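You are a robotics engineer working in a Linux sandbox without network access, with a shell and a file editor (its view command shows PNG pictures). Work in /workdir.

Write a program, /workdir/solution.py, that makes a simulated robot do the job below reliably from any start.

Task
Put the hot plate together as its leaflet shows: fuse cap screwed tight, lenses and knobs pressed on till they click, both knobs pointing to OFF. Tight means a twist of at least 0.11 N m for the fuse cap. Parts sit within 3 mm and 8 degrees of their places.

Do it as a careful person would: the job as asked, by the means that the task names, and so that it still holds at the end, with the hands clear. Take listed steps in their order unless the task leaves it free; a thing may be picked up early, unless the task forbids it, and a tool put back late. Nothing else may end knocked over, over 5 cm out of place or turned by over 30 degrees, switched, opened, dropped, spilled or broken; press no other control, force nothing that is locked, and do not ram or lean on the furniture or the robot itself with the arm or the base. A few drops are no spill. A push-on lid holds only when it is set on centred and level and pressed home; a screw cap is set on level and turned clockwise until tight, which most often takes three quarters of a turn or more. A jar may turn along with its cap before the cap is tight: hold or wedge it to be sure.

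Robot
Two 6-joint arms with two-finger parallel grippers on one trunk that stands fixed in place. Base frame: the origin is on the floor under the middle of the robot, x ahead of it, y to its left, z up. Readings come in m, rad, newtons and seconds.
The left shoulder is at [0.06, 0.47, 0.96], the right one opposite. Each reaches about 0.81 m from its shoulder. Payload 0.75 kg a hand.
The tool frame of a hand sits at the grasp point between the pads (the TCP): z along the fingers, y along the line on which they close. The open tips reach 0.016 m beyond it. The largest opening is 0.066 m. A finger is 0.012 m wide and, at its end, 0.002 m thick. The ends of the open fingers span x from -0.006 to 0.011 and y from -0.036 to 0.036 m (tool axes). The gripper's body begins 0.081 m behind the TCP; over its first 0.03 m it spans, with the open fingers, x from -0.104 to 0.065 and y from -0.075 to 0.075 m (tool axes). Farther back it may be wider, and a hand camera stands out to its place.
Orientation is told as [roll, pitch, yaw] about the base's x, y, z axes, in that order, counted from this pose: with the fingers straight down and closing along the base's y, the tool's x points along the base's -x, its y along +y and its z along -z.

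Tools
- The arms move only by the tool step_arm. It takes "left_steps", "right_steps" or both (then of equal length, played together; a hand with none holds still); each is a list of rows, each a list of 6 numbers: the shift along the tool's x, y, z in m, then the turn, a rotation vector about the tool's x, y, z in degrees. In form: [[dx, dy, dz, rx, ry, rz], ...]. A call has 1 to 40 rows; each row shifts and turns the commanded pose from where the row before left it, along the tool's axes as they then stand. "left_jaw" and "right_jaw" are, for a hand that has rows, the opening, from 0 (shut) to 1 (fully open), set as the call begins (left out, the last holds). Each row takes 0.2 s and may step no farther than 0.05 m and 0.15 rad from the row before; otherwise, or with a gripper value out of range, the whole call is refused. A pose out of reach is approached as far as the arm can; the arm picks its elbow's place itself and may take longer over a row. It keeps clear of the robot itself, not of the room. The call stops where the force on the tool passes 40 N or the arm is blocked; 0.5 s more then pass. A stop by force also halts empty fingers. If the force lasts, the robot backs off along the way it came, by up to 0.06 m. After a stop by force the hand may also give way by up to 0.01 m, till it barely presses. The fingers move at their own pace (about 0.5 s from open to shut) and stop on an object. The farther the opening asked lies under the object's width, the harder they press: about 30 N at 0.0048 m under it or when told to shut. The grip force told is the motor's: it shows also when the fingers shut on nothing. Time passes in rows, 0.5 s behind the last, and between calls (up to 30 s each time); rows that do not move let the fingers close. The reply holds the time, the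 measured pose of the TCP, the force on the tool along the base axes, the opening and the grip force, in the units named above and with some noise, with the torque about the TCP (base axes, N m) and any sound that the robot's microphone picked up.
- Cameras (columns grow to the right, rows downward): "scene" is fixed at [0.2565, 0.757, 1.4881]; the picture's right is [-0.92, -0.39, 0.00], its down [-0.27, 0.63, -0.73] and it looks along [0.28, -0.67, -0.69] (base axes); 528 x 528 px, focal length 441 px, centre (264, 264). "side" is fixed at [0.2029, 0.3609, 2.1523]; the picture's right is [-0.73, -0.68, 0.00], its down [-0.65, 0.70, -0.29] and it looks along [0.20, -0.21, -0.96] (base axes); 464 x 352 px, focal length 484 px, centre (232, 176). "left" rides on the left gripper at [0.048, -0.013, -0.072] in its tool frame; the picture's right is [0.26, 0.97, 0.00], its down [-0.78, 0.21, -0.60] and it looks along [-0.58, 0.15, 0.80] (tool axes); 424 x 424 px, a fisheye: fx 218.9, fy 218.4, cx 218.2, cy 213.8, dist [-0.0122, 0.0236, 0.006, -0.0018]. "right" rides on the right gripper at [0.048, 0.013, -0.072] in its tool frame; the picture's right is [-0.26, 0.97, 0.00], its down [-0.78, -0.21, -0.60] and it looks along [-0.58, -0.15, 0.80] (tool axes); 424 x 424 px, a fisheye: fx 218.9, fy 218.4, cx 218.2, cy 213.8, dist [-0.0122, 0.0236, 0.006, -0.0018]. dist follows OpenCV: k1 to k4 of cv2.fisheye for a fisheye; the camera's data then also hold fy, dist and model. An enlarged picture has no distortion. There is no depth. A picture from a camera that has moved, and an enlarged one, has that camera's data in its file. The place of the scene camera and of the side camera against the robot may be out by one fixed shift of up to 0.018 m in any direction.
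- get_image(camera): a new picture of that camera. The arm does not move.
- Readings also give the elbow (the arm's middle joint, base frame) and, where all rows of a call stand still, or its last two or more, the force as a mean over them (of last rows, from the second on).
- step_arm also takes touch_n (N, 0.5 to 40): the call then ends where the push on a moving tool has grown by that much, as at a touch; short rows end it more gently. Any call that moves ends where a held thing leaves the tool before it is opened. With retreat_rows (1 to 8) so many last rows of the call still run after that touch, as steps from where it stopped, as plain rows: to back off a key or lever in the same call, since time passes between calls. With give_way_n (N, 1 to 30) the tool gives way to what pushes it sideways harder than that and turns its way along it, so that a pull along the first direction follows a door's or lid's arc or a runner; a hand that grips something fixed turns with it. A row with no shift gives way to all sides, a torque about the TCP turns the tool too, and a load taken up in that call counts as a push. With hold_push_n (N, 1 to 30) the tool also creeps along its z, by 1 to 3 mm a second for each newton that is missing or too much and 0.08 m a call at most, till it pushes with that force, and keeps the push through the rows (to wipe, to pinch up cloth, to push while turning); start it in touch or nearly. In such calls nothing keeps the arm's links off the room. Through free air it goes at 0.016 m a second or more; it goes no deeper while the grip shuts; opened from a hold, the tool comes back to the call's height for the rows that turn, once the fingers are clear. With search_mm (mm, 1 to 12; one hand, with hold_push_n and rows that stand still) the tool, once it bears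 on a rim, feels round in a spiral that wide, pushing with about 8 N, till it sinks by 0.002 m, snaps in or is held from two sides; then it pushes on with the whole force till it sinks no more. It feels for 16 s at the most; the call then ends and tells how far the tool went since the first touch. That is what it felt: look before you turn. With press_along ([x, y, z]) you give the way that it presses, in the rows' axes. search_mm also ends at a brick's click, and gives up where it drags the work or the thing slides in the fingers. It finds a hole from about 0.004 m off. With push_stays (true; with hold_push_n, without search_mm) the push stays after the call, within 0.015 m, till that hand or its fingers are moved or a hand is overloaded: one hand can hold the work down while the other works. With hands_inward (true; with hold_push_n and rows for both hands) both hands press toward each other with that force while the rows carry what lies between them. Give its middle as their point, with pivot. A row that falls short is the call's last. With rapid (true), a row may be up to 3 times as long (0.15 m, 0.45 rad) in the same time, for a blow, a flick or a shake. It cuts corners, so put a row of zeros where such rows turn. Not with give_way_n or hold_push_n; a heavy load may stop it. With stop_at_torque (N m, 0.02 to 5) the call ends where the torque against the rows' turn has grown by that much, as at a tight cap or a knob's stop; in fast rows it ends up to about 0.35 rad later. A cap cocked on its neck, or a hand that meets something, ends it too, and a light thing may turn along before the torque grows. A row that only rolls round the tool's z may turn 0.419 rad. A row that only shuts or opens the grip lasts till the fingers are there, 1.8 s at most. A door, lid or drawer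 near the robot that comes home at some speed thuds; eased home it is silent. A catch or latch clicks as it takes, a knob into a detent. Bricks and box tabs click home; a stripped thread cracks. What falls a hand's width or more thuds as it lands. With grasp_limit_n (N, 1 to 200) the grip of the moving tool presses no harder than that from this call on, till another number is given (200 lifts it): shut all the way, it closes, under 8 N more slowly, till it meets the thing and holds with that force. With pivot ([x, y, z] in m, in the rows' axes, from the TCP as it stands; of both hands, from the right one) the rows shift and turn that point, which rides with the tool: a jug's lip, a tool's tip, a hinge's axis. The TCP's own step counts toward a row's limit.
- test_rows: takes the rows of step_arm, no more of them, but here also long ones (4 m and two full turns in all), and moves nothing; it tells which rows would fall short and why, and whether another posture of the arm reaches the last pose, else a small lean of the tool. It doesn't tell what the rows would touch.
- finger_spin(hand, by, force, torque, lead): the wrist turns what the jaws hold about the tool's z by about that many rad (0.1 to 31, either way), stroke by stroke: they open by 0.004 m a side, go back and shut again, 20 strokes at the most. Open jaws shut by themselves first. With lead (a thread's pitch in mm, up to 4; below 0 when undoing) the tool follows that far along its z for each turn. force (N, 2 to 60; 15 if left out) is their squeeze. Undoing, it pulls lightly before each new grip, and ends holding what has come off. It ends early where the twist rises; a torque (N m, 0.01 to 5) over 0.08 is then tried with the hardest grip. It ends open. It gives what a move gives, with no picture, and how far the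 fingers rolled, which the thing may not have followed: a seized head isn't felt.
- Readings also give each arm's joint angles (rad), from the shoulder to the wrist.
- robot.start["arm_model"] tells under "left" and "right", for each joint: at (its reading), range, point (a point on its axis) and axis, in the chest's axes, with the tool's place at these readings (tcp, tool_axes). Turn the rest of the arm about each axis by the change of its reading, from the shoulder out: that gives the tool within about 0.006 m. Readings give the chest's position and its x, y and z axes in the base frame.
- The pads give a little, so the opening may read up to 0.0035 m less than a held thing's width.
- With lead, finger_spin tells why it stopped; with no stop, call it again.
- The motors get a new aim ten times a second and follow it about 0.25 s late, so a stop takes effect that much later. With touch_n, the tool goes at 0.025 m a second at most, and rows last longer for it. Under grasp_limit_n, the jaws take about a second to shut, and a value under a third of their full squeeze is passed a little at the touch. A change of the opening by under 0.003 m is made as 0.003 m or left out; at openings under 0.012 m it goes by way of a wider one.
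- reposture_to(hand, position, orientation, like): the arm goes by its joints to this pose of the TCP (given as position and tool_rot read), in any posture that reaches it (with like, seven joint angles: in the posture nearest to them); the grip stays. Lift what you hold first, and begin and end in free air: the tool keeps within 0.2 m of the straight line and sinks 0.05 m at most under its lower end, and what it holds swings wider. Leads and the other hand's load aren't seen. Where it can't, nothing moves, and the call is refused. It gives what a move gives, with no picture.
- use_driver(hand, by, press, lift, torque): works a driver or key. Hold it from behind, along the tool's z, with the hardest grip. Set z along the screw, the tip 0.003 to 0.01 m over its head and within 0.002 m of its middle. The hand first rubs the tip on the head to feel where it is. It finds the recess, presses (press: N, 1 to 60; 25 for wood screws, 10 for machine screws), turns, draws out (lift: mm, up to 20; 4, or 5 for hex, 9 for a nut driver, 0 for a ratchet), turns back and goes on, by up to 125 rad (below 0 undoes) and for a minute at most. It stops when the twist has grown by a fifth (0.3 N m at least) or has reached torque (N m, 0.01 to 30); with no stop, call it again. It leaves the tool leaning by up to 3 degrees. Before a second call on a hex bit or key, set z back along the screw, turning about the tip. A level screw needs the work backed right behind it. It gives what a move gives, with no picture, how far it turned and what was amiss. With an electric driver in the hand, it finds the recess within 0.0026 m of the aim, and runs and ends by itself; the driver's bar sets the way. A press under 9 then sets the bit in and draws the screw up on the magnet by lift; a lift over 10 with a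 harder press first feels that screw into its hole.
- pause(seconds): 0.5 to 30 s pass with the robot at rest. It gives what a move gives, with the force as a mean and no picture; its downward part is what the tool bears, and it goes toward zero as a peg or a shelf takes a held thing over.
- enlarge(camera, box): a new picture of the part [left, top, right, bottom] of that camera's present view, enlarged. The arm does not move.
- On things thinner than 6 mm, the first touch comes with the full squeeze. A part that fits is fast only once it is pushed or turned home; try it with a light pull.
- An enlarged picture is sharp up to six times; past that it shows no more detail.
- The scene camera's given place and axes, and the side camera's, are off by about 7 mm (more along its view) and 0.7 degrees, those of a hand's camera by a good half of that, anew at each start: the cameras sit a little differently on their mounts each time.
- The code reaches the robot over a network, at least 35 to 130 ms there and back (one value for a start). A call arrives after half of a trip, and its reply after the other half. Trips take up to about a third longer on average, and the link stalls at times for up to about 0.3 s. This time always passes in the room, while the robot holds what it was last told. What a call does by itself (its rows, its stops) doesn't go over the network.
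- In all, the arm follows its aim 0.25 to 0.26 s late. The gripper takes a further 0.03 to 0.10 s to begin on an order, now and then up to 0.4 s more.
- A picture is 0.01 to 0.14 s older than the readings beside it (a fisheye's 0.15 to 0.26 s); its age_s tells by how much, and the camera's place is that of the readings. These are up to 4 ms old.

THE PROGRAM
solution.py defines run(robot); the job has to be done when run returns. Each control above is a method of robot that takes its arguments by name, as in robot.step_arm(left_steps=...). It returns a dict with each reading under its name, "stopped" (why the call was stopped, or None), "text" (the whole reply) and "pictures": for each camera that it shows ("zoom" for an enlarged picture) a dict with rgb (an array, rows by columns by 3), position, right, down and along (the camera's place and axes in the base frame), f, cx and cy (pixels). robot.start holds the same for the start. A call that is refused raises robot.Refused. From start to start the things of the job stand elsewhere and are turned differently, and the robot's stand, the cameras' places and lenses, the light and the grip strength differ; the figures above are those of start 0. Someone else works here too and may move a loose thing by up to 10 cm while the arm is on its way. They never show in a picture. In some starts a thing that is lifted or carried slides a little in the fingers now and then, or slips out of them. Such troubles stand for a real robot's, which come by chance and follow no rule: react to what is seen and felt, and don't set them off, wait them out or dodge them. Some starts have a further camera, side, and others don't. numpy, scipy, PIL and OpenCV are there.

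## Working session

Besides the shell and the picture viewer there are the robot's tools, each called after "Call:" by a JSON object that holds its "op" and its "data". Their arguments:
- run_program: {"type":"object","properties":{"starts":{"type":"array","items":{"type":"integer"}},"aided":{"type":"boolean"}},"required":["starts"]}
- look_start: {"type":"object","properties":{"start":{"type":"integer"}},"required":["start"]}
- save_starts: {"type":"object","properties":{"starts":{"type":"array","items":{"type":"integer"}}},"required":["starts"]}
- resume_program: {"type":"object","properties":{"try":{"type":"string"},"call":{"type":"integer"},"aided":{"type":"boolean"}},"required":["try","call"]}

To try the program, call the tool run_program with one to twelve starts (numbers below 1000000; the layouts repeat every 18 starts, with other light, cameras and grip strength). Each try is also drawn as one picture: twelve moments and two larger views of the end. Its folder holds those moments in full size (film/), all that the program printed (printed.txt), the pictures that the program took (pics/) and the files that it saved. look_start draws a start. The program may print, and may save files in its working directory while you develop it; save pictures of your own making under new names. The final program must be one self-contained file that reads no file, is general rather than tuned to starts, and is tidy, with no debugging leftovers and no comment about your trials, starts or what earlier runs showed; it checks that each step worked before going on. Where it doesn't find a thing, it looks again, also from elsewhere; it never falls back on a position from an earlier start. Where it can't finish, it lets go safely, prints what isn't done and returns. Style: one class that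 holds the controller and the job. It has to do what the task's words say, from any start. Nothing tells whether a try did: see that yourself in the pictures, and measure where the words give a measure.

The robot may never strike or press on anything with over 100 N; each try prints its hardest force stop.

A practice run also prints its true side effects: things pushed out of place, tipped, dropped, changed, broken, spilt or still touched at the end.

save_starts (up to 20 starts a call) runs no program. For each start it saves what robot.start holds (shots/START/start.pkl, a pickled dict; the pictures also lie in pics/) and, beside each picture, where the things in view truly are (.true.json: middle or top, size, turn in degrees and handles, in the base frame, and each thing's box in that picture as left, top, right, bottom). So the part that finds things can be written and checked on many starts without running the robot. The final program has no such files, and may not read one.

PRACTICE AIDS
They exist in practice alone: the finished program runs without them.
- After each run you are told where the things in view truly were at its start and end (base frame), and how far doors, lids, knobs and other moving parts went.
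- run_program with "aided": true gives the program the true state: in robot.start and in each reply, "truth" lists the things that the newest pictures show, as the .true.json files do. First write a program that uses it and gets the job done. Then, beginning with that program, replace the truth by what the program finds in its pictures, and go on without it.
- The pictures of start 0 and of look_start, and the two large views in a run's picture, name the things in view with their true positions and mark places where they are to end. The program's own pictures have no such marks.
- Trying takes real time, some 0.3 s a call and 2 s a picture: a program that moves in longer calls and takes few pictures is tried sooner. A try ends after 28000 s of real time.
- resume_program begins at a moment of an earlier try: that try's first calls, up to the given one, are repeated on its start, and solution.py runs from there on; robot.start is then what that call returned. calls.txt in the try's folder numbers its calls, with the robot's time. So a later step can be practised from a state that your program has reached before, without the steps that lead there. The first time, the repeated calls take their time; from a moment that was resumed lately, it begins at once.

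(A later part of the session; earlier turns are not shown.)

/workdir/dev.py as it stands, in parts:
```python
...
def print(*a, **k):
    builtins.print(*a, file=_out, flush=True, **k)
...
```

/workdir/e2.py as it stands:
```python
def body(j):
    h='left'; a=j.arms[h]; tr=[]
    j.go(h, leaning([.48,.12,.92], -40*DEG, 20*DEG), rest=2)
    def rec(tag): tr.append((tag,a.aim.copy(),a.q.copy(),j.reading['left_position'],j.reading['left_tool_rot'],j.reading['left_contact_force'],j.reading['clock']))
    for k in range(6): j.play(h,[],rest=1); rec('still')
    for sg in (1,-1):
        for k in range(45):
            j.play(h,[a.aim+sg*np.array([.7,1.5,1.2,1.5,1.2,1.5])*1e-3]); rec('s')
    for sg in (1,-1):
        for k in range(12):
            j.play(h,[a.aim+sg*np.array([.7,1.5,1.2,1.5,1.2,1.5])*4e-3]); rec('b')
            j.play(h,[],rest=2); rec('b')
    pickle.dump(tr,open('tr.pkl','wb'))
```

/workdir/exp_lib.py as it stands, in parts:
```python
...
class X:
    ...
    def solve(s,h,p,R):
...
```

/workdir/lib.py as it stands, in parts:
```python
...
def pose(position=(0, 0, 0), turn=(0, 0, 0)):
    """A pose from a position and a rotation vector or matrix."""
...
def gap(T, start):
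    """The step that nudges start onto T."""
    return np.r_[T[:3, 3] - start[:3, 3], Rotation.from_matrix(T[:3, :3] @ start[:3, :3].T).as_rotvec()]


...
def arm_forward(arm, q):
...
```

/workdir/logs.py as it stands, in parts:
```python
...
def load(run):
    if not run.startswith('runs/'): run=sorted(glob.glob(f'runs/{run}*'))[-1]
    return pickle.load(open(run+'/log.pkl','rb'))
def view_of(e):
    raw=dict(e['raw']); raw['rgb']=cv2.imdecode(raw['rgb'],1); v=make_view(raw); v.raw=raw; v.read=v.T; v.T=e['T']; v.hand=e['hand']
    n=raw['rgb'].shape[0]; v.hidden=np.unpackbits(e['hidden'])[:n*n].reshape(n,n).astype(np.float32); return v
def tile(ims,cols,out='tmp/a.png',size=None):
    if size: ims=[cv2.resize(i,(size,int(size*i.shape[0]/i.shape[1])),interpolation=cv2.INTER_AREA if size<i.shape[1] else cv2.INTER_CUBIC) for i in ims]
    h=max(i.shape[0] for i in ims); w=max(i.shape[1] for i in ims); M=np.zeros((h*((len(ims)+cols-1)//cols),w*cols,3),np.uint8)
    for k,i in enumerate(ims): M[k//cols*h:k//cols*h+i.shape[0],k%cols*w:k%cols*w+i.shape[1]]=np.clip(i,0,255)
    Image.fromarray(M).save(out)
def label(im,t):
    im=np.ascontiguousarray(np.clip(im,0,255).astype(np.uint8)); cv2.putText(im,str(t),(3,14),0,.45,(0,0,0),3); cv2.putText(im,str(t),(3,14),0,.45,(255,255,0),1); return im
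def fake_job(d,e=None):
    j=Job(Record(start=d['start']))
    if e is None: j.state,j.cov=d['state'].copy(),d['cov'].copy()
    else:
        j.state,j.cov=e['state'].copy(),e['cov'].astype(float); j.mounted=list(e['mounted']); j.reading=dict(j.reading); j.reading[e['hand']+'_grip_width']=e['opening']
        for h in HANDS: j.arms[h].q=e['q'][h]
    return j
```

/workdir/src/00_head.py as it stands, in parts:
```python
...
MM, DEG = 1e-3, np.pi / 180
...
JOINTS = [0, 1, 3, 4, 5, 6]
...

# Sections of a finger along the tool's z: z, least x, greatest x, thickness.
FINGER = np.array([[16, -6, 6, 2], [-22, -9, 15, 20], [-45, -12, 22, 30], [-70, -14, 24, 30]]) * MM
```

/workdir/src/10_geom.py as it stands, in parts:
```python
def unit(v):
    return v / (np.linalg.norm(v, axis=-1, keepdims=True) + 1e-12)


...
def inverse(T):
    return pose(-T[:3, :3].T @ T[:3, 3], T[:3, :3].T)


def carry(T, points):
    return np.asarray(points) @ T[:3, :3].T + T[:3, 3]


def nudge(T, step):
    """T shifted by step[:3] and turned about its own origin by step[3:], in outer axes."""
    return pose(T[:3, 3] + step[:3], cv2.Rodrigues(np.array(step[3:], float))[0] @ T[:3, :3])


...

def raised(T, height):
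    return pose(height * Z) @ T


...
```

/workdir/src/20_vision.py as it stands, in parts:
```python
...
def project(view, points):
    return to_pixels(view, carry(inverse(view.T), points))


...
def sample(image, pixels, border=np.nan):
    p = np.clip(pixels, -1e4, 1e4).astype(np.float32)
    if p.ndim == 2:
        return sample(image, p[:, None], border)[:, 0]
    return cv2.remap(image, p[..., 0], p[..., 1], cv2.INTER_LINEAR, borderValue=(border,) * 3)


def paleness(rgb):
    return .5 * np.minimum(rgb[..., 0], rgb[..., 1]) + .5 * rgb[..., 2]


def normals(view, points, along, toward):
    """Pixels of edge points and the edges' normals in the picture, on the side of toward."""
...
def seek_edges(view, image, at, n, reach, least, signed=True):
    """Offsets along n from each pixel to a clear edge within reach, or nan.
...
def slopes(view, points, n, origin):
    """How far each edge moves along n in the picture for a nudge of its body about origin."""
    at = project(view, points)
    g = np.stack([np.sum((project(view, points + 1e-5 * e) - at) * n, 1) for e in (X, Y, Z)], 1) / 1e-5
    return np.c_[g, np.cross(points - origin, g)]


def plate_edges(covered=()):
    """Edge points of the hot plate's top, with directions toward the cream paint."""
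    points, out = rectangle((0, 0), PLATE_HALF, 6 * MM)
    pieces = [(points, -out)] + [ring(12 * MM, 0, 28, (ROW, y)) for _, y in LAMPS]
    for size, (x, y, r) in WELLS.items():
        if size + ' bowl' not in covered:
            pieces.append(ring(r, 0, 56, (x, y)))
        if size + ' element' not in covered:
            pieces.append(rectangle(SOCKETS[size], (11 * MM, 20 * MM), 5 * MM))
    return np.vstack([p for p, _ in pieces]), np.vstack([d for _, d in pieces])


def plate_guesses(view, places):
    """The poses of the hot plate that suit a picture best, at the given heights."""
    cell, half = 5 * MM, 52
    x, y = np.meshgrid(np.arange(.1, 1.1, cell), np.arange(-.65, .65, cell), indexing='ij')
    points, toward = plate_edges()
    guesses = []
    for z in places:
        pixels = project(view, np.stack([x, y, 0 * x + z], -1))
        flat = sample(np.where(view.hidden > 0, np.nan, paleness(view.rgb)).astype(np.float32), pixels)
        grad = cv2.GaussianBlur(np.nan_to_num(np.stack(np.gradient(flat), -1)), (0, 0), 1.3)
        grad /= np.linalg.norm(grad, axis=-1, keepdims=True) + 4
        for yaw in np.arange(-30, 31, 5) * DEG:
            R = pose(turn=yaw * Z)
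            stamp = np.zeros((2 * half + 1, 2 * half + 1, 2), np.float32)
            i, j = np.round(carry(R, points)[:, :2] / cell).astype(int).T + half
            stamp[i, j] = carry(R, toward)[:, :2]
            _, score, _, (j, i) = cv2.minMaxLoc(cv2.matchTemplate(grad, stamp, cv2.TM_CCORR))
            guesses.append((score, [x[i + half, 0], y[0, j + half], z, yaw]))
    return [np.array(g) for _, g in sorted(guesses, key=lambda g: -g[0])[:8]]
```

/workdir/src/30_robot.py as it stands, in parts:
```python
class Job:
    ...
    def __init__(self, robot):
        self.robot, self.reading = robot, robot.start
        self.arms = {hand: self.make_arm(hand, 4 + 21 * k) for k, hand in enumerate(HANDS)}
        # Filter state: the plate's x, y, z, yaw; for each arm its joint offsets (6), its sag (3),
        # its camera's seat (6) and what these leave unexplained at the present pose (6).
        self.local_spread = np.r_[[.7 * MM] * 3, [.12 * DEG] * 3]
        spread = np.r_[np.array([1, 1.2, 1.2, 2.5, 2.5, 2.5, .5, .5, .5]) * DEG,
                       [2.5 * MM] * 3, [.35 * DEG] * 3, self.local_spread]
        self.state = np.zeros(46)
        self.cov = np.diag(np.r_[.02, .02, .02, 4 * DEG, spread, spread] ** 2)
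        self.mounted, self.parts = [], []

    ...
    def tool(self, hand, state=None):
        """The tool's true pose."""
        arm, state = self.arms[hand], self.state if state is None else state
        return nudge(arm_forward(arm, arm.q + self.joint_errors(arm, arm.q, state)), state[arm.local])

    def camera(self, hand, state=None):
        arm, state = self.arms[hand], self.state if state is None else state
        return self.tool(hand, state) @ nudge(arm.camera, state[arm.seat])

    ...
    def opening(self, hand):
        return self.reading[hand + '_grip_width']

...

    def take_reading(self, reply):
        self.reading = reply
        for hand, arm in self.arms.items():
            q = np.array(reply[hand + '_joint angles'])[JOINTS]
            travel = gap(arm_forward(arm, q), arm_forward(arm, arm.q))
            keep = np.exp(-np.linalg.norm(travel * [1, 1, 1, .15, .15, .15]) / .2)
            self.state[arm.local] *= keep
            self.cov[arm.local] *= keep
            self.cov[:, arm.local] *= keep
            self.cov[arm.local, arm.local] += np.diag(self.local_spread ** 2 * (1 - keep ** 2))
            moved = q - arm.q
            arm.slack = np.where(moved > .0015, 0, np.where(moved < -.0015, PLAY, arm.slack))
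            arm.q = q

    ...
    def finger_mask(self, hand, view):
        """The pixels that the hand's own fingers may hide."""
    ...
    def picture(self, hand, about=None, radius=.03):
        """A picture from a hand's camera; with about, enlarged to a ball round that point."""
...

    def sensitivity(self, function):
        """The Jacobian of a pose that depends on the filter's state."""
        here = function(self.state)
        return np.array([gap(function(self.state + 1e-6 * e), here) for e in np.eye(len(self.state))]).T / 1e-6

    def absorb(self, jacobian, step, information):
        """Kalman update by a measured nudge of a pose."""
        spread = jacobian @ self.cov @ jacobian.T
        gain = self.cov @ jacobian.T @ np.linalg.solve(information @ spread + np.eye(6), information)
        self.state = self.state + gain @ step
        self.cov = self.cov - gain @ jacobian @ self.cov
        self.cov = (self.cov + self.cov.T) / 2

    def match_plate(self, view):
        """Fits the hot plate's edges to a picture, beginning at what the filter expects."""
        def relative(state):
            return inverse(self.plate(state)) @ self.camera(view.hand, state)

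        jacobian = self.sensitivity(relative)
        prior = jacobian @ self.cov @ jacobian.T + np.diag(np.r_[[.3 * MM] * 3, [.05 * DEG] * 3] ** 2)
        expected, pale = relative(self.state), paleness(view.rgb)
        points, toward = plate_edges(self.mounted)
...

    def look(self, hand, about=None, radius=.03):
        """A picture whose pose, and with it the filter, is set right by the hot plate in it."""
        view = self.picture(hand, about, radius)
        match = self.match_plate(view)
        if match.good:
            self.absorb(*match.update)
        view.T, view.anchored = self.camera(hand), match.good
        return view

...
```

View /workdir/start0/pics/000_scene.png

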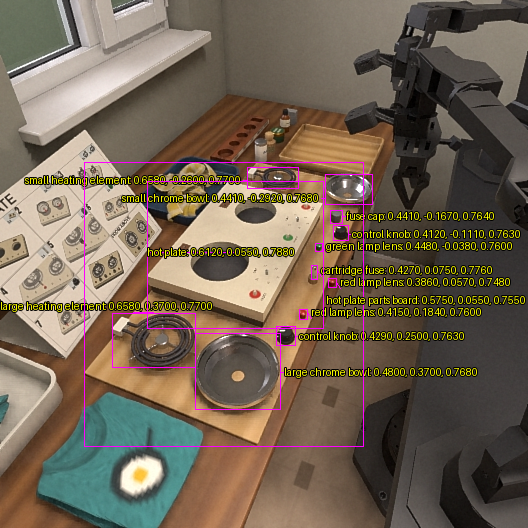

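```bash
cd /workdir; python3 - <<'E'
from logs import *
d=load('runs/006_start1')
ims=[]
for k,e in enumerate(d['log']):
    if e['tag'] in('first','survey'): ims.append(label(view_of(e).raw['rgb'],f"{k} {e['hand']} {e['tag']}"))
print(len(ims))
tile(ims,4,'tmp/a.png')
E
for i in $(seq 0 17); do python3 - <<E
import json,glob
t={}
for f in glob.glob('/workdir/shots/$i/pics/*.true.json'):
    for k,x in enumerate(json.load(open(f))['things']): t[(x['name'],tuple(x['centre']))]=x
P=[x for x in t.values() if x['name']=='hot plate'][0]['centre']
s=f"$i P{P[0]:.3f},{P[1]:.3f}: "
for x in sorted(t.values(),key=lambda x:x['name']):
    if 'hot plate' in x['name']: continue
    n=''.join(w[0] for w in x['name'].split())
    if n not in ('lcb','lhe','scb','she','cf','ck','rll','gll','fc'): continue
    s+=f"{n}({x['centre'][0]*1e3:.0f},{x['centre'][1]*1e3:.0f},{x['centre'][2]*1e3:.0f}"+(f" y{x['yaw']:.0f}" if n in('lhe','she') else '')+(f" t{x['tilt']}" if x['tilt'] else '')+") "
print(s)
E
done
```

```text
12
0 P0.612,0.055: cf(427,75,776) ck(429,250,763) ck(412,-111,763) fc(441,-167,764) gll(448,-38,760) lcb(480,370,768) lhe(658,370,770 y-90) rll(415,184,760) rll(386,57,748) scb(441,-292,768) she(658,-260,770 y-90) 
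1 P0.512,0.005: cf(327,25,776) ck(284,205,759 t28) ck(331,-227,763) fc(313,90,764) gll(285,-90,748) lcb(380,320,768) lhe(558,320,770 y-90) rll(339,-88,760) rll(344,-4,760) scb(354,-351,768) she(551,-302,770 y178) 
2 P0.612,-0.045: cf(427,-25,776) ck(429,150,763) ck(602,-452,763) fc(420,99,764) gll(385,-29,748) lcb(480,270,768) lhe(658,270,770 y-90) rll(417,19,760) rll(438,-142,760) scb(480,-360,768) she(658,-360,770 y-90) 
3 P0.562,0.005: cf(377,25,776) ck(352,207,763) ck(352,-191,763) fc(376,-87,764) gll(457,-229,760) lcb(430,320,768) lhe(608,320,770 y-90) rll(352,57,760) rll(328,0,748) scb(414,-337,768) she(629,-333,770 y-10) 
4 P0.512,0.055: cf(327,75,776) ck(329,250,763) ck(338,-68,763) fc(326,15,764) gll(446,-358,760) lcb(380,370,768) lhe(606,371,766 y-179 t19) rll(298,141,760) rll(317,175,760) scb(337,-277,768) she(558,-260,770 y-90) 
5 P0.512,0.005: cf(327,25,776) ck(310,207,763) ck(304,-118,763) fc(327,-45,764) gll(488,-387,760) lcb(380,320,768) lhe(558,320,770 y-90) rll(296,-2,760) rll(347,90,760) scb(361,-317,768) she(558,-310,770 y-90) 
6 P0.612,0.055: cf(427,75,776) ck(429,250,763) ck(429,-140,763) fc(420,-17,764) gll(598,-174,760) lcb(480,370,768) lhe(658,370,770 y-90) rll(397,-87,760) rll(401,35,760) scb(480,-260,768) she(658,-260,770 y-90) 
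7 P0.512,0.005: cf(327,25,776) ck(329,200,763) ck(311,-150,763) fc(301,-12,764) gll(307,-97,760) lcb(380,320,768) lhe(558,320,770 y-90) rll(316,116,760) rll(297,-218,760) scb(380,-310,768) she(553,-310,770 y121) 
8 P0.512,-0.045: cf(327,-25,776) ck(320,139,763) ck(297,-240,763) fc(326,-124,764) gll(345,-187,760) lcb(380,270,768) lhe(558,270,770 y-90) rll(337,-76,760) rll(333,46,760) scb(380,-360,768) she(558,-360,770 y-90) 
9 P0.512,0.055: cf(327,75,776) ck(304,155,763) ck(307,-126,763) fc(343,19,764) gll(327,-70,760) lcb(380,370,768) lhe(558,370,770 y-90) rll(300,99,760) rll(351,150,760) scb(379,-282,768) she(558,-260,770 y-90) 
10 P0.512,0.005: cf(327,25,776) ck(284,200,758 t31) ck(309,-206,763) fc(315,-54,764) gll(314,-106,760) lcb(380,320,768) lhe(558,320,770 y-90) rll(299,80,760) rll(338,212,760) scb(380,-310,768) she(558,-310,770 y-90) 
11 P0.512,0.005: cf(327,25,776) ck(307,136,763) ck(286,-194,759 t32) fc(298,-61,764) gll(340,-49,760) lcb(380,320,768) lhe(558,320,770 y-90) rll(298,22,760) rll(352,-6,760) scb(358,-327,768) she(595,-323,769 y-174 t20) 
12 P0.562,-0.045: cf(377,-25,776) ck(379,150,763) ck(355,-276,763) fc(530,-275,764) gll(351,9,760) lcb(430,270,768) lhe(608,270,770 y-90) rll(336,-130,748) rll(386,93,760) scb(451,-413,768) she(608,-360,770 y-90) 
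13 P0.512,0.005: cf(327,25,776) ck(329,200,763) ck(302,-49,763) fc(549,-226,764) gll(391,-222,760) lcb(380,320,768) lhe(558,320,770 y-90) rll(341,124,760) rll(349,-129,760) scb(380,-310,768) she(558,-310,770 y-90) 
14 P0.562,0.005: cf(377,25,776) ck(391,200,763) ck(363,-214,763) fc(396,-151,764) gll(328,-325,748) lcb(430,320,768) lhe(608,320,770 y-90) rll(389,-6,760) rll(324,-117,748 t180) scb(425,-330,768) she(620,-295,770 y-177) 
15 P0.562,-0.045: cf(377,-25,776) ck(379,150,763) ck(379,-240,763) fc(368,-70,764) gll(335,-151,748) lcb(430,270,768) lhe(608,270,770 y-90) rll(368,-187,760) rll(356,66,760) scb(409,-361,768) she(608,-370,770 y17) 
16 P0.512,0.005: cf(327,25,776) ck(299,198,763) ck(299,-188,763) fc(327,-45,764) gll(276,17,748) lcb(360,317,768) lhe(558,320,770 y-90) rll(301,64,760) rll(337,53,760) scb(352,-302,768) she(558,-310,770 y-90) 
17 P0.512,-0.045: cf(327,-25,776) ck(329,150,763) ck(311,-245,763) fc(302,-189,764) gll(297,-50,760) lcb(380,270,768) lhe(558,270,770 y-90) rll(286,-14,748 t87) rll(300,19,760) scb(380,-360,768) she(550,-375,770 y117) 
```

View /workdir/tmp/a.png

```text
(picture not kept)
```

```bash
cd /workdir; cat fing.py; python3 - <<'E'
from logs import *
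ims=[]
for r in ('runs/006_start1','runs/006_start14'):
  d=load(r)
  for k,e in enumerate(d['log']):
    if e['tag']=='tips' and e['raw'].get('dist') is None: ims.append(label(view_of(e).raw['rgb'],f"{k} {e['hand']} {e['opening']:.4f}"))
print(len(ims))
tile(ims[:8],4,'tmp/a.png')
E
```

```text
from logs import *
from scipy.optimize import least_squares
# p: half width, far edge x at z=-25, ridge start (x,y), ridge at z=-15 (x,y), pad y offset, pad y at z=-25
p=np.array([6,-9.,6,1.2,14,16,0,0,0])
def lines(p,w,side):
    hw,fx,rx,ry,Rx,Ry,y0,y1,bias=p
    L=[((hw-1,y0,16),(-hw+1,y0,16),(0,-1,1),8),((-hw,y0,16),(fx,y1,-25),(-1,-1,0),16),((rx,ry,16),(Rx,Ry,-15),(1,1,1),24)]
    P=[];A=[];N=[]
    for a,b,n,k in L:
        a,b=np.array(a,float),np.array(b,float)
        for t in np.linspace(.08,.95,k): P.append(a+t*(b-a)); A.append(unit(b-a)); N.append(unit(np.array(n,float)))
    P,A,N=np.array(P)*MM+[0,w/2,0],np.array(A),np.array(N); m=np.array([1,side,1]); return P*m,A*m,N*m
S=[]
for r in('006_start14','006_start1'):
    d=pickle.load(open(f'runs/{r}/log.pkl','rb')); j=fake_job(d)
    for h in HANDS:
        a=j.arms[h]; vs=[(view_of(e),e['opening']) for e in d['log'] if e['tag']=='tips' and e['hand']==h and 'dist' not in e['raw']]
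        for v,w in vs: v.hidden=None; v.pale=paleness(v.rgb)
        S.append(Record(cam=a.camera,seat=j.state[a.seat].copy(),prior=j.state[a.seat].copy(),L=np.linalg.cholesky(np.linalg.inv(j.cov[a.seat,a.seat])).T,vs=vs))
def mod(p,w):
    A,B=lines(p,w,1),lines(p,w,-1); out=[np.vstack([a,b]) for a,b in zip(A,B)]
    if w<.01: out=[o[np.r_[24:48,72:96]] for o in out]
    return out
for reach in (40,30,20,14,10,6,4,3,2,2):
    obs=[]
    for s in S:
        for v,w in s.vs:
            v.T=nudge(s.cam,s.seat); P,A,N=mod(p,w); at,n=normals(v,P,A,N); f=seek_edges(v,v.pale,at,n,reach,25); ok=np.isfinite(f); obs.append((at+np.nan_to_num(f)[:,None]*n,n,ok))
    def res(x):
        out=[];k=0
        for i,s in enumerate(S):
            seat=x[9+6*i:15+6*i]
            for v,w in s.vs:
                v.T=nudge(s.cam,seat); m,n,ok=obs[k];k+=1; out.append((np.sum((project(v,mod(x[:9],w)[0])-m)*n,1)+x[8])[ok])
        return np.r_[np.concatenate(out),np.concatenate([s.L@(x[9+6*i:15+6*i]-s.prior) for i,s in enumerate(S)])*.3,(x[0]-6)*.05,(x[2]-x[0])*3,x[8]]
    r=least_squares(res,np.r_[p,np.concatenate([s.seat for s in S])],loss='cauchy',f_scale=max(.5,reach/4),x_scale='jac',max_nfev=15); p=r.x[:9]
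    for i,s in enumerate(S): s.seat=r.x[9+6*i:15+6*i]
print(p,np.median(abs(r.fun)),len(r.fun))
for s in S: print(s.prior*1e3,s.seat*1e3)
ims=[]
for s in S[:2]:
    for v,w in s.vs:
        v.T=nudge(s.cam,s.seat); im=(255*(v.raw['rgb']/255.)**.6).astype(np.uint8)
        for u in project(v,mod(p,w)[0]): cv2.circle(im,tuple(np.round(u*16).astype(int)),16,(255,0,0),-1,shift=4)
        ims.append(im)
tile(ims,4,size=340)
16
```

View /workdir/tmp/a.png

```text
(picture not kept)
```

```bash
cd /workdir; python3 - <<'E'
from logs import *
d=load('runs/007_start1'); j=fake_job(d); a=j.arms['left']
tr=pickle.load(open('runs/007_start1/tr.pkl','rb'))
def jac(q):
    T=arm_forward(a,q); return np.array([gap(arm_forward(a,q+1e-6*e),T) for e in np.eye(6)]).T/1e-6
R=[];Q=[]
for tag,aim,q,p,r,f,c in tr:
    T=pose(p,Rotation.from_euler('xyz',r).as_matrix()@np.diag([-1,1,-1]))
    g=gap(T,arm_forward(a,q)); R.append(g)
    w=1/np.r_[[.1e-3]*3,[.5e-3]*3,[.55e-3]*6]
    dq=np.linalg.lstsq(np.r_[jac(q),np.eye(6)]*w[:,None],np.r_[g,np.zeros(6)]*w,rcond=None)[0]
    Q.append(q+dq)
R=np.array(R)*1e3; print(R.mean(0),R.std(0))
Q=np.array(Q); A=np.array([t[1] for t in tr])
for k in list(range(0,96,2))+list(range(96,120)): print(k,tr[k][0],(A[k]-A[0])*1e3,(Q[k]-Q[0])*1e3,tr[k][5])
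print(d['start']['pictures']['left'].keys(), d['start']['pictures']['left']['right'], d['start']['pictures']['left']['position'])
E
```

```text
[ 0.06  -0.05   0.05  -0.496 -0.566  0.78 ] [0.291 0.324 0.399 0.992 0.987 1.223]
0 still [0. 0. 0. 0. 0. 0.] [0. 0. 0. 0. 0. 0.] [1.9, -2.2, 3.6]
2 still [0. 0. 0. 0. 0. 0.] [ 0.075  0.066  1.588  0.021 -0.608  0.034] [1.3, -1.3, 4.0]
4 still [0. 0. 0. 0. 0. 0.] [ 0.057  0.448  2.007  0.016 -0.852  0.023] [1.2, -1.4, 3.1]
6 s [0.7 1.5 1.2 1.5 1.2 1.5] [-0.135  2.265  3.002 -0.028  0.052 -0.059] [-4.6, 3.9, 0.6]
8 s [2.1 4.5 3.6 4.5 3.6 4.5] [ 0.187  2.989  3.53  -0.376  1.582  0.231] [2.6, -2.3, 3.2]
10 s [3.5 7.5 6.  7.5 6.  7.5] [ 0.211  8.524  4.6    9.552  6.074 -1.339] [0.4, 0.0, 2.4]
12 s [ 4.9 10.5  8.4 10.5  8.4 10.5] [ 1.354  8.864 10.78   9.469  6.3   -1.215] [1.4, -1.2, 3.8]
14 s [ 6.3 13.5 10.8 13.5 10.8 13.5] [ 3.772 12.985 14.039 10.007  5.713  8.549] [-2.6, 1.4, 2.2]
16 s [ 7.7 16.5 13.2 16.5 13.2 16.5] [ 4.409 13.573 18.798 20.401  7.09   7.182] [0.1, 0.3, 3.8]
18 s [ 9.1 19.5 15.6 19.5 15.6 19.5] [ 6.358 17.332 19.216 19.985 12.607  8.295] [-1.9, 2.4, 1.6]
20 s [10.5 22.5 18.  22.5 18.  22.5] [ 8.499 19.844 19.807 20.316 12.664 10.745] [-0.6, 0.3, 3.2]
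22 s [11.9 25.5 20.4 25.5 20.4 25.5] [ 8.706 25.613 20.879 25.416 22.89  15.894] [-3.6, 4.5, 1.4]
24 s [13.3 28.5 22.8 28.5 22.8 28.5] [10.593 29.216 22.082 24.321 21.329 18.135] [-2.2, 3.4, 1.1]
26 s [14.7 31.5 25.2 31.5 25.2 31.5] [10.591 32.137 24.014 34.174 23.023 18.177] [0.5, -1.2, 3.4]
28 s [16.1 34.5 27.6 34.5 27.6 34.5] [12.388 33.129 27.821 34.034 23.162 23.983] [-1.1, 1.2, 3.1]
30 s [17.5 37.5 30.  37.5 30.  37.5] [14.866 37.975 29.053 35.124 30.095 31.009] [-3.2, 4.1, 1.7]
32 s [18.9 40.5 32.4 40.5 32.4 40.5] [14.601 41.502 29.616 44.692 37.597 30.367] [-4.0, 3.6, 1.8]
34 s [20.3 43.5 34.8 43.5 34.8 43.5] [15.755 42.138 33.265 44.396 37.214 30.003] [2.3, -1.4, 4.0]
36 s [21.7 46.5 37.2 46.5 37.2 46.5] [19.799 43.724 38.711 45.093 35.379 42.21 ] [-0.2, 1.5, 1.6]
38 s [23.1 49.5 39.6 49.5 39.6 49.5] [20.823 46.459 39.257 45.005 36.854 43.709] [0.2, -0.1, 3.8]
40 s [24.5 52.5 42.  52.5 42.  52.5] [20.869 52.234 40.457 53.925 46.958 44.04 ] [-2.8, 4.7, 1.7]
42 s [25.9 55.5 44.4 55.5 44.4 55.5] [23.487 54.118 41.159 53.428 47.815 47.482] [-0.7, 1.8, 2.4]
44 s [27.3 58.5 46.8 58.5 46.8 58.5] [24.363 55.809 43.905 62.006 49.372 47.02 ] [-1.9, 3.1, 1.7]
46 s [28.7 61.5 49.2 61.5 49.2 61.5] [25.61  59.792 44.559 59.263 53.715 49.173] [-0.6, 1.5, 2.8]
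48 s [30.1 64.5 51.6 64.5 51.6 64.5] [26.298 60.962 51.164 67.478 52.451 52.596] [2.5, -1.4, 2.5]
50 s [31.5 67.5 54.  67.5 54.  67.5] [27.283 67.575 50.971 67.421 63.97  54.699] [-1.4, 2.0, 1.9]
52 s [30.1 64.5 51.6 64.5 51.6 64.5] [28.898 67.667 51.183 63.984 58.973 55.773] [1.0, -1.3, 1.7]
54 s [28.7 61.5 49.2 61.5 49.2 61.5] [28.69  67.739 51.264 62.624 58.5   56.571] [-1.3, 0.5, -0.3]
56 s [27.3 58.5 46.8 58.5 46.8 58.5] [28.439 67.766 50.711 62.255 52.644 56.277] [1.6, -1.7, -0.2]
58 s [25.9 55.5 44.4 55.5 44.4 55.5] [23.561 67.774 49.366 62.156 53.07  43.376] [-1.3, 0.9, -1.7]
60 s [24.5 52.5 42.  52.5 42.  52.5] [24.017 67.814 42.407 51.77  54.24  47.557] [-4.4, 3.4, -3.8]
62 s [23.1 49.5 39.6 49.5 39.6 49.5] [22.603 66.911 40.738 52.548 47.413 45.401] [-0.4, 0.1, -3.8]
64 s [21.7 46.5 37.2 46.5 37.2 46.5] [20.322 66.183 34.944 53.651 50.898 33.616] [-3.9, 2.8, -4.3]
66 s [20.3 43.5 34.8 43.5 34.8 43.5] [20.564 66.216 33.884 46.521 47.449 34.221] [-1.8, -0.2, -3.9]
68 s [18.9 40.5 32.4 40.5 32.4 40.5] [17.29  64.94  32.646 41.922 35.654 29.598] [8.4, -7.0, -4.3]
70 s [17.5 37.5 30.  37.5 30.  37.5] [17.175 64.154 32.27  41.937 39.295 29.617] [1.3, -1.6, -5.9]
72 s [16.1 34.5 27.6 34.5 27.6 34.5] [17.11  62.728 31.389 36.394 34.798 30.66 ] [4.0, -3.8, -4.1]
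74 s [14.7 31.5 25.2 31.5 25.2 31.5] [17.321 57.724 30.097 33.065 30.089 30.602] [4.6, -4.7, -4.7]
76 s [13.3 28.5 22.8 28.5 22.8 28.5] [14.41  54.426 28.576 28.438 24.581 29.319] [2.5, -1.7, -5.8]
78 s [11.9 25.5 20.4 25.5 20.4 25.5] [13.539 50.597 24.569 25.42  23.051 21.417] [8.1, -7.2, -4.2]
80 s [10.5 22.5 18.  22.5 18.  22.5] [ 9.291 47.451 23.534 27.743 19.213 14.064] [8.2, -8.4, -2.8]
82 s [ 9.1 19.5 15.6 19.5 15.6 19.5] [ 8.885 45.211 23.215 20.524 19.462 14.081] [2.7, -2.3, -5.3]
84 s [ 7.7 16.5 13.2 16.5 13.2 16.5] [ 7.69  40.424 23.452 19.11  13.933 11.37 ] [5.9, -4.8, -4.6]
86 s [ 6.3 13.5 10.8 13.5 10.8 13.5] [ 7.704 38.072 19.345 15.217 13.211 11.041] [6.0, -4.7, -4.3]
88 s [ 4.9 10.5  8.4 10.5  8.4 10.5] [ 7.366 36.157 17.661 13.454 10.338 10.332] [4.0, -4.3, -5.5]
90 s [3.5 7.5 6.  7.5 6.  7.5] [ 6.288 33.382 15.782  9.65  10.286  3.112] [4.4, -3.9, -4.7]
92 s [2.1 4.5 3.6 4.5 3.6 4.5] [ 2.896 29.786 14.452  6.139  7.331  1.562] [4.0, -3.8, -3.5]
94 s [0.7 1.5 1.2 1.5 1.2 1.5] [ 2.794 27.347 11.332  3.093  6.383  1.976] [2.1, -1.3, -4.9]
96 b [2.8 6.  4.8 6.  4.8 6. ] [ 2.391 26.399 11.11   6.276  7.161  0.267] [3.1, -1.9, -3.5]
97 b [2.8 6.  4.8 6.  4.8 6. ] [ 2.069 26.15  10.62   7.777  8.457  0.653] [4.2, -2.0, -2.7]
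98 b [ 5.6 12.   9.6 12.   9.6 12. ] [ 2.085 26.104 11.894 11.218  8.908  0.057] [8.6, -7.2, 0.0]
99 b [ 5.6 12.   9.6 12.   9.6 12. ] [ 2.156 26.144 12.156 11.244  9.738  0.104] [7.8, -7.0, -1.0]
100 b [ 8.4 18.  14.4 18.  14.4 18. ] [ 4.118 25.914 17.762 18.698 12.483  6.664] [6.5, -5.2, 0.0]
101 b [ 8.4 18.  14.4 18.  14.4 18. ] [ 4.436 26.058 18.994 18.607 12.796  7.399] [6.2, -5.7, 0.2]
102 b [11.2 24.  19.2 24.  19.2 24. ] [ 7.147 24.614 21.268 22.331 17.721 15.967] [1.9, -1.4, 1.2]
103 b [11.2 24.  19.2 24.  19.2 24. ] [ 8.425 25.125 21.229 21.877 17.78  17.684] [2.5, -0.1, 0.8]
104 b [14. 30. 24. 30. 24. 30.] [10.315 26.078 23.082 28.305 22.955 17.784] [1.2, -0.5, 3.3]
105 b [14. 30. 24. 30. 24. 30.] [10.9   26.446 24.59  28.501 22.724 18.042] [1.8, -1.4, 2.6]
106 b [16.8 36.  28.8 36.  28.8 36. ] [13.346 29.823 31.998 34.737 26.508 26.34 ] [-2.3, 1.7, 2.3]
107 b [16.8 36.  28.8 36.  28.8 36. ] [13.507 30.677 32.292 36.354 28.756 26.492] [-2.9, 3.3, 1.9]
108 b [19.6 42.  33.6 42.  33.6 42. ] [16.474 34.221 37.078 39.875 28.753 36.31 ] [1.4, -1.0, 3.7]
109 b [19.6 42.  33.6 42.  33.6 42. ] [16.524 34.277 38.574 39.956 28.728 36.337] [1.7, -1.5, 2.9]
110 b [22.4 48.  38.4 48.  38.4 48. ] [20.964 42.036 38.657 42.951 36.676 38.935] [0.5, -0.6, 3.3]
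111 b [22.4 48.  38.4 48.  38.4 48. ] [21.029 42.557 39.    43.031 37.203 38.988] [0.6, -0.2, 1.8]
112 b [25.2 54.  43.2 54.  43.2 54. ] [20.906 51.107 40.853 55.196 46.629 44.751] [1.6, -0.7, 2.9]
113 b [25.2 54.  43.2 54.  43.2 54. ] [21.015 50.812 44.206 55.318 45.962 44.759] [2.2, -2.1, 3.1]
114 b [28. 60. 48. 60. 48. 60.] [22.226 55.707 49.131 60.638 46.08  44.371] [1.3, -0.8, 3.7]
115 b [28. 60. 48. 60. 48. 60.] [22.314 55.927 49.607 60.658 45.924 44.39 ] [0.1, -0.1, 2.7]
116 b [30.8 66.  52.8 66.  52.8 66. ] [28.908 63.184 53.109 62.885 52.726 57.763] [-0.9, 1.8, 2.7]
117 b [30.8 66.  52.8 66.  52.8 66. ] [29.289 63.725 53.053 63.098 53.447 57.97 ] [-1.3, 1.3, 2.6]
118 b [33.6 72.  57.6 72.  57.6 72. ] [31.101 65.257 60.932 66.813 54.    65.791] [1.3, -2.0, 3.5]
119 b [33.6 72.  57.6 72.  57.6 72. ] [31.631 65.742 64.767 67.601 53.07  65.816] [2.6, -1.7, 3.1]
dict_keys(['position', 'right', 'down', 'along', 'f', 'cx', 'cy', 'fy', 'dist', 'model', 'age_s', 'rgb']) [-0.253  0.967  0.015] [0.291 0.083 1.062]
```

```bash
cd /workdir; python3 - <<'E'
import re
s=open('src/20_vision.py').read()
# generic outline fitter
s=s.replace('''def plate_edges(covered=()):''','''def best_shift(view, image, at, n, reach, signed):
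    """The shift in the picture, within reach, that lays an outline best on edges."""
    blur = max(1., reach / 20)
    image = cv2.GaussianBlur(image, (0, 0), blur).reshape(*image.shape[:2], -1)
    down, right = np.gradient(image * 5 * blur * np.where(view.hidden > 0, np.nan, 1)[..., None], axis=(0, 1))
    steps = np.arange(-int(reach / blur), int(reach / blur) + 1) * blur
    shifts = np.stack(np.meshgrid(steps, steps), -1).reshape(-1, 2)
    where = at[:, None] + shifts
    right, down = (sample(g.astype(np.float32), where).reshape(*where.shape[:2], -1) for g in (right, down))
    nx, ny = n.T[:, :, None, None]
    across, along = nx * right + ny * down, np.linalg.norm(nx * down - ny * right, axis=-1)
    rise = (across[..., 0] if signed else np.linalg.norm(across, axis=-1)) - along
    merit = np.nan_to_num(np.maximum(rise, 0) / (abs(rise) + 25), nan=.15).mean(0)
    return shifts[np.argmax(merit * (1 - .25 * np.sum(shifts ** 2, 1) / reach ** 2))]


def fit_outline(view, image, outline, start, prior, signed=True, coarse=False, least=4, finest=2.):
    """Fits a body's pose to the edges in a picture.

    outline(T) gives edge points, the edges' directions and their bright or outer sides.
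    The pose is held to start by the covariance prior.
    """
    step, spread, stiffness = np.zeros(6), prior, np.linalg.inv(prior)
    for count in range(12):
        T = nudge(start, step)
        points, along, toward = outline(T)
        at, n = normals(view, points, along, toward)
        slope = slopes(view, points, n, T[:3, 3])
        seen = sample(view.hidden, at, 1.) == 0
        doubt = 2.5 * np.sqrt(np.einsum('ij,jk,ik->i', slope, spread, slope))
        reach = np.clip(doubt, finest, 14 * view.f[0] / 220)
        found = np.full(len(at), np.nan)
        if coarse and count == 0:
            found = n @ best_shift(view, image, at, n, np.clip(np.percentile(doubt, 75), 4, 150), signed)
        elif seen.any():
            found[seen] = seek_edges(view, image, at[seen], n[seen], reach[seen], least, signed) + .18 * signed
        use = np.isfinite(found)
        J, miss, scale = slope[use], found[use], np.maximum(reach[use] / 5, .175 * finest)
        change = np.zeros(6)
        for _ in range(5):
            weight = 1 / (scale ** 2 + (miss - J @ change) ** 2) / 6
            information = J.T @ (J * weight[:, None])
            change = np.linalg.solve(information + stiffness, J.T @ (weight * miss) - stiffness @ step)
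        step = step + change
        spread = (.1 if coarse and count == 0 else .4) * spread + np.linalg.inv(information + stiffness)
        if count and reach.max(initial=0, where=seen) <= finest and abs(J @ change).max(initial=0) < .15:
            break
    return Record(T=nudge(start, step), agree=int(np.sum(abs(miss - J @ change) < .35 * finest)),
                  seen=int(seen.sum()), information=information, step=step,
                  measured=step + np.linalg.lstsq(information, stiffness @ step, rcond=1e-10)[0])


def finger_edges(hand, opening):
    """Edge points of the fingertips as the hand's camera sees them, in the tool's frame."""
    edges = []
    for side in (-1, 1):
        far = (side > 0) == (hand == 'left')
        for start, end, out in FINGER_EDGES[:2 + far]:
            for t in np.linspace(.1, .9, 14):
                point = start + t * (end - start) + opening / 2 * Y
                edges.append(np.array([point, unit(end - start), unit(out)]) * [1, side, 1])
    return np.swapaxes(edges, 0, 1)


def plate_edges(covered=()):''')
s=s.replace('''    return np.vstack([p for p, _ in pieces]), np.vstack([d for _, d in pieces])''','''    points, toward = (np.vstack(column) for column in zip(*pieces))
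    return points, np.cross(toward, Z), toward''')
s=s.replace("    points, toward = plate_edges()\n","    points, _, toward = plate_edges()\n")
open('src/20_vision.py','w').write(s)

s=open('src/10_geom.py').read()
s=s.replace('''def nudge(T, step):''','''def carry_edges(T, edges):
    return carry(T, edges[0]), edges[1] @ T[:3, :3].T, edges[2] @ T[:3, :3].T


def nudge(T, step):''')
s=s.replace('''def raised(T, height):''','''def sensitivity(function, values):
    """The Jacobian of a pose that is a function of values."""
    here = function(values)
    return np.array([gap(function(values + 1e-6 * e), here) for e in np.eye(len(values))]).T / 1e-6


def raised(T, height):''')
open('src/10_geom.py','w').write(s)

s=open('src/00_head.py').read()
s=s[:s.index('# Sections of a finger')]+'''# Sections of a finger along the tool's z: z, least x, greatest x, thickness.
FINGER = np.array([[16, -1, 10, 1.5], [-15, -12, 16, 16], [-40, -22, 20, 32], [-70, -22, 22, 36]]) * MM
# Straight edges of a fingertip: start, end, outward direction.
FINGER_EDGES = np.array([[(9.7, 0, 16), (-.7, 0, 16), (0, -1, 1)], [(-.7, 0, 16), (-7.7, 0, -4), (-1, -1, 0)],
                         [(9.75, -.2, 16), (13.1, 9.5, -4), (1, 1, 1)]]) * MM
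'''
open('src/00_head.py','w').write(s)

s=open('src/30_robot.py').read()
a=s.index('    def sensitivity(self'); b=s.index('    def absorb(')
s=s[:a]+s[b:]
a=s.index('    def match_plate('); b=s.index('    def look(')
s=s[:a]+'''    def match(self, view, body, edges, **options):
        """Fits a body's edges to a picture, beginning at the pose body(state) that the filter expects."""
        def relative(state):
            return inverse(self.camera(view.hand, state)) @ body(state) @ inverse(expected)

        expected = inverse(self.camera(view.hand)) @ body(self.state)
        jacobian, edges = sensitivity(relative, self.state), carry_edges(expected, edges)
        prior = jacobian @ self.cov @ jacobian.T + np.diag(np.r_[[.3 * MM] * 3, [.05 * DEG] * 3] ** 2)
        fit = fit_outline(Record(**{**vars(view), 'T': np.eye(4)}), paleness(view.rgb),
                          lambda T: carry_edges(T, edges), np.eye(4), prior, **options)
        fit.good, fit.update = fit.agree >= max(20, .4 * fit.seen), (jacobian, fit.measured, fit.information)
        return fit

    def match_plate(self, view):
        return self.match(view, self.plate, plate_edges(self.mounted))

    def match_fingers(self, hand):
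        """Tells the filter where the camera sees its own fingertips."""
        view = self.picture(hand, carry(self.tool(hand), [4 * MM, 0, 8 * MM]), 24 * MM)
        view.hidden = 0 * view.hidden
        fit = self.match(view, lambda state: self.tool(hand, state), finger_edges(hand, self.opening(hand)),
                         coarse=True, least=15, finest=3.)
        if fit.agree >= .7 * fit.seen > 35:
            self.absorb(*fit.update)
            return True
        return False

'''+s[b:]
s=s.replace('''            q = np.array(reply[hand + '_joint angles'])[JOINTS]
''','''            q = self.read_joints(hand, reply)
''')
s=s.replace('''    def take_reading(self, reply):''','''    def read_joints(self, hand, reply):
        """The joint readings, refined by the finer reading of the tool's pose."""
        arm, q = self.arms[hand], np.array(reply[hand + '_joint angles'])[JOINTS]
        turn = Rotation.from_euler('xyz', reply[hand + '_tool_rot']).as_matrix() * [-1, 1, -1]
        weight = np.array([5., 5, 5, 1, 1, 1])
        J = weight[:, None] * sensitivity(lambda q: arm_forward(arm, q), q)
        miss = weight * gap(pose(reply[hand + '_position'], turn), arm_forward(arm, q))
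        return q + np.linalg.solve(J.T @ J + np.eye(6), J.T @ miss)

    def take_reading(self, reply):''')
s=s.replace("[2.5 * MM] * 3, [.35 * DEG] * 3","[3.5 * MM] * 3, [.4 * DEG] * 3")
open('src/30_robot.py','w').write(s)
E
./build.sh e2.py; cat > t1.py <<'E'
from logs import *
ims=[]
for r in('runs/006_start14','runs/006_start1'):
    d=load(r)
    for e in d['log']:
        if e['tag']=='tips' and abs(e['opening']-.033)<.002 and 'dist' not in e['raw']:
            j=fake_job(d,e); v=view_of(e); h=v.hand; a=j.arms[h]; v.hidden=0*v.hidden
            E=finger_edges(h,e['opening'])
            f=j.match(v,lambda s:j.tool(h,s),E,coarse=True,least=15,finest=3.)
            b=j.state[a.seat].copy(); j.absorb(*f.update); print(h,f.agree,f.seen,b*1e3,j.state[a.seat]*1e3,np.sqrt(np.diag(j.cov))[a.seat]*1e3)
            v.T=j.camera(h); im=(255*(v.raw['rgb']/255.)**.6).astype(np.uint8)
            for u in project(v,carry(j.tool(h),E[0])): cv2.circle(im,tuple(np.round(u*16).astype(int)),16,(255,0,0),-1,shift=4)
            ims.append(im)
            e2=[x for x in d['log'] if x['tag']=='tips' and x['hand']==h and 'dist' in x['raw']][0]; v=view_of(e2); v.T=j.camera(h); j.reading[h+'_grip_width']=e2['opening']
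            m=j.finger_mask(h,v); im=v.raw['rgb'].copy(); im[(m>0)&(cv2.erode(m,np.ones((3,3)))==0)]=(0,255,0); ims.append(im)
            m=j.match_plate(v); print(m.agree,m.seen)
tile(ims,4)
E
python3 t1.py
```

```text
left 35 61 [-7.179  4.298  1.502 -6.227 -5.416 -0.397] [-7.793  4.652 -1.999 -6.417 -5.382  0.428] [0.226 0.263 0.191 1.776 1.767 5.306]
97 187
right 37 63 [ 0.09   0.129  1.77  -5.665  2.132 -0.742] [ 0.186 -1.394  0.467 -5.648  2.18  -2.007] [0.237 0.284 0.196 1.752 1.759 5.291]
191 216
left 30 60 [-0.459 -0.622 -0.64   5.316 -6.328  0.314] [ 0.079 -0.924 -0.552  5.097 -6.429  1.327] [0.418 0.286 0.207 1.763 1.779 5.329]
167 181
right 34 61 [ 2.44  -6.247 -2.099 -2.677 -4.327  0.236] [ 1.926 -6.444 -4.336 -2.627 -4.39  -0.599] [0.22  0.289 0.196 1.734 1.721 5.185]
197 230
```

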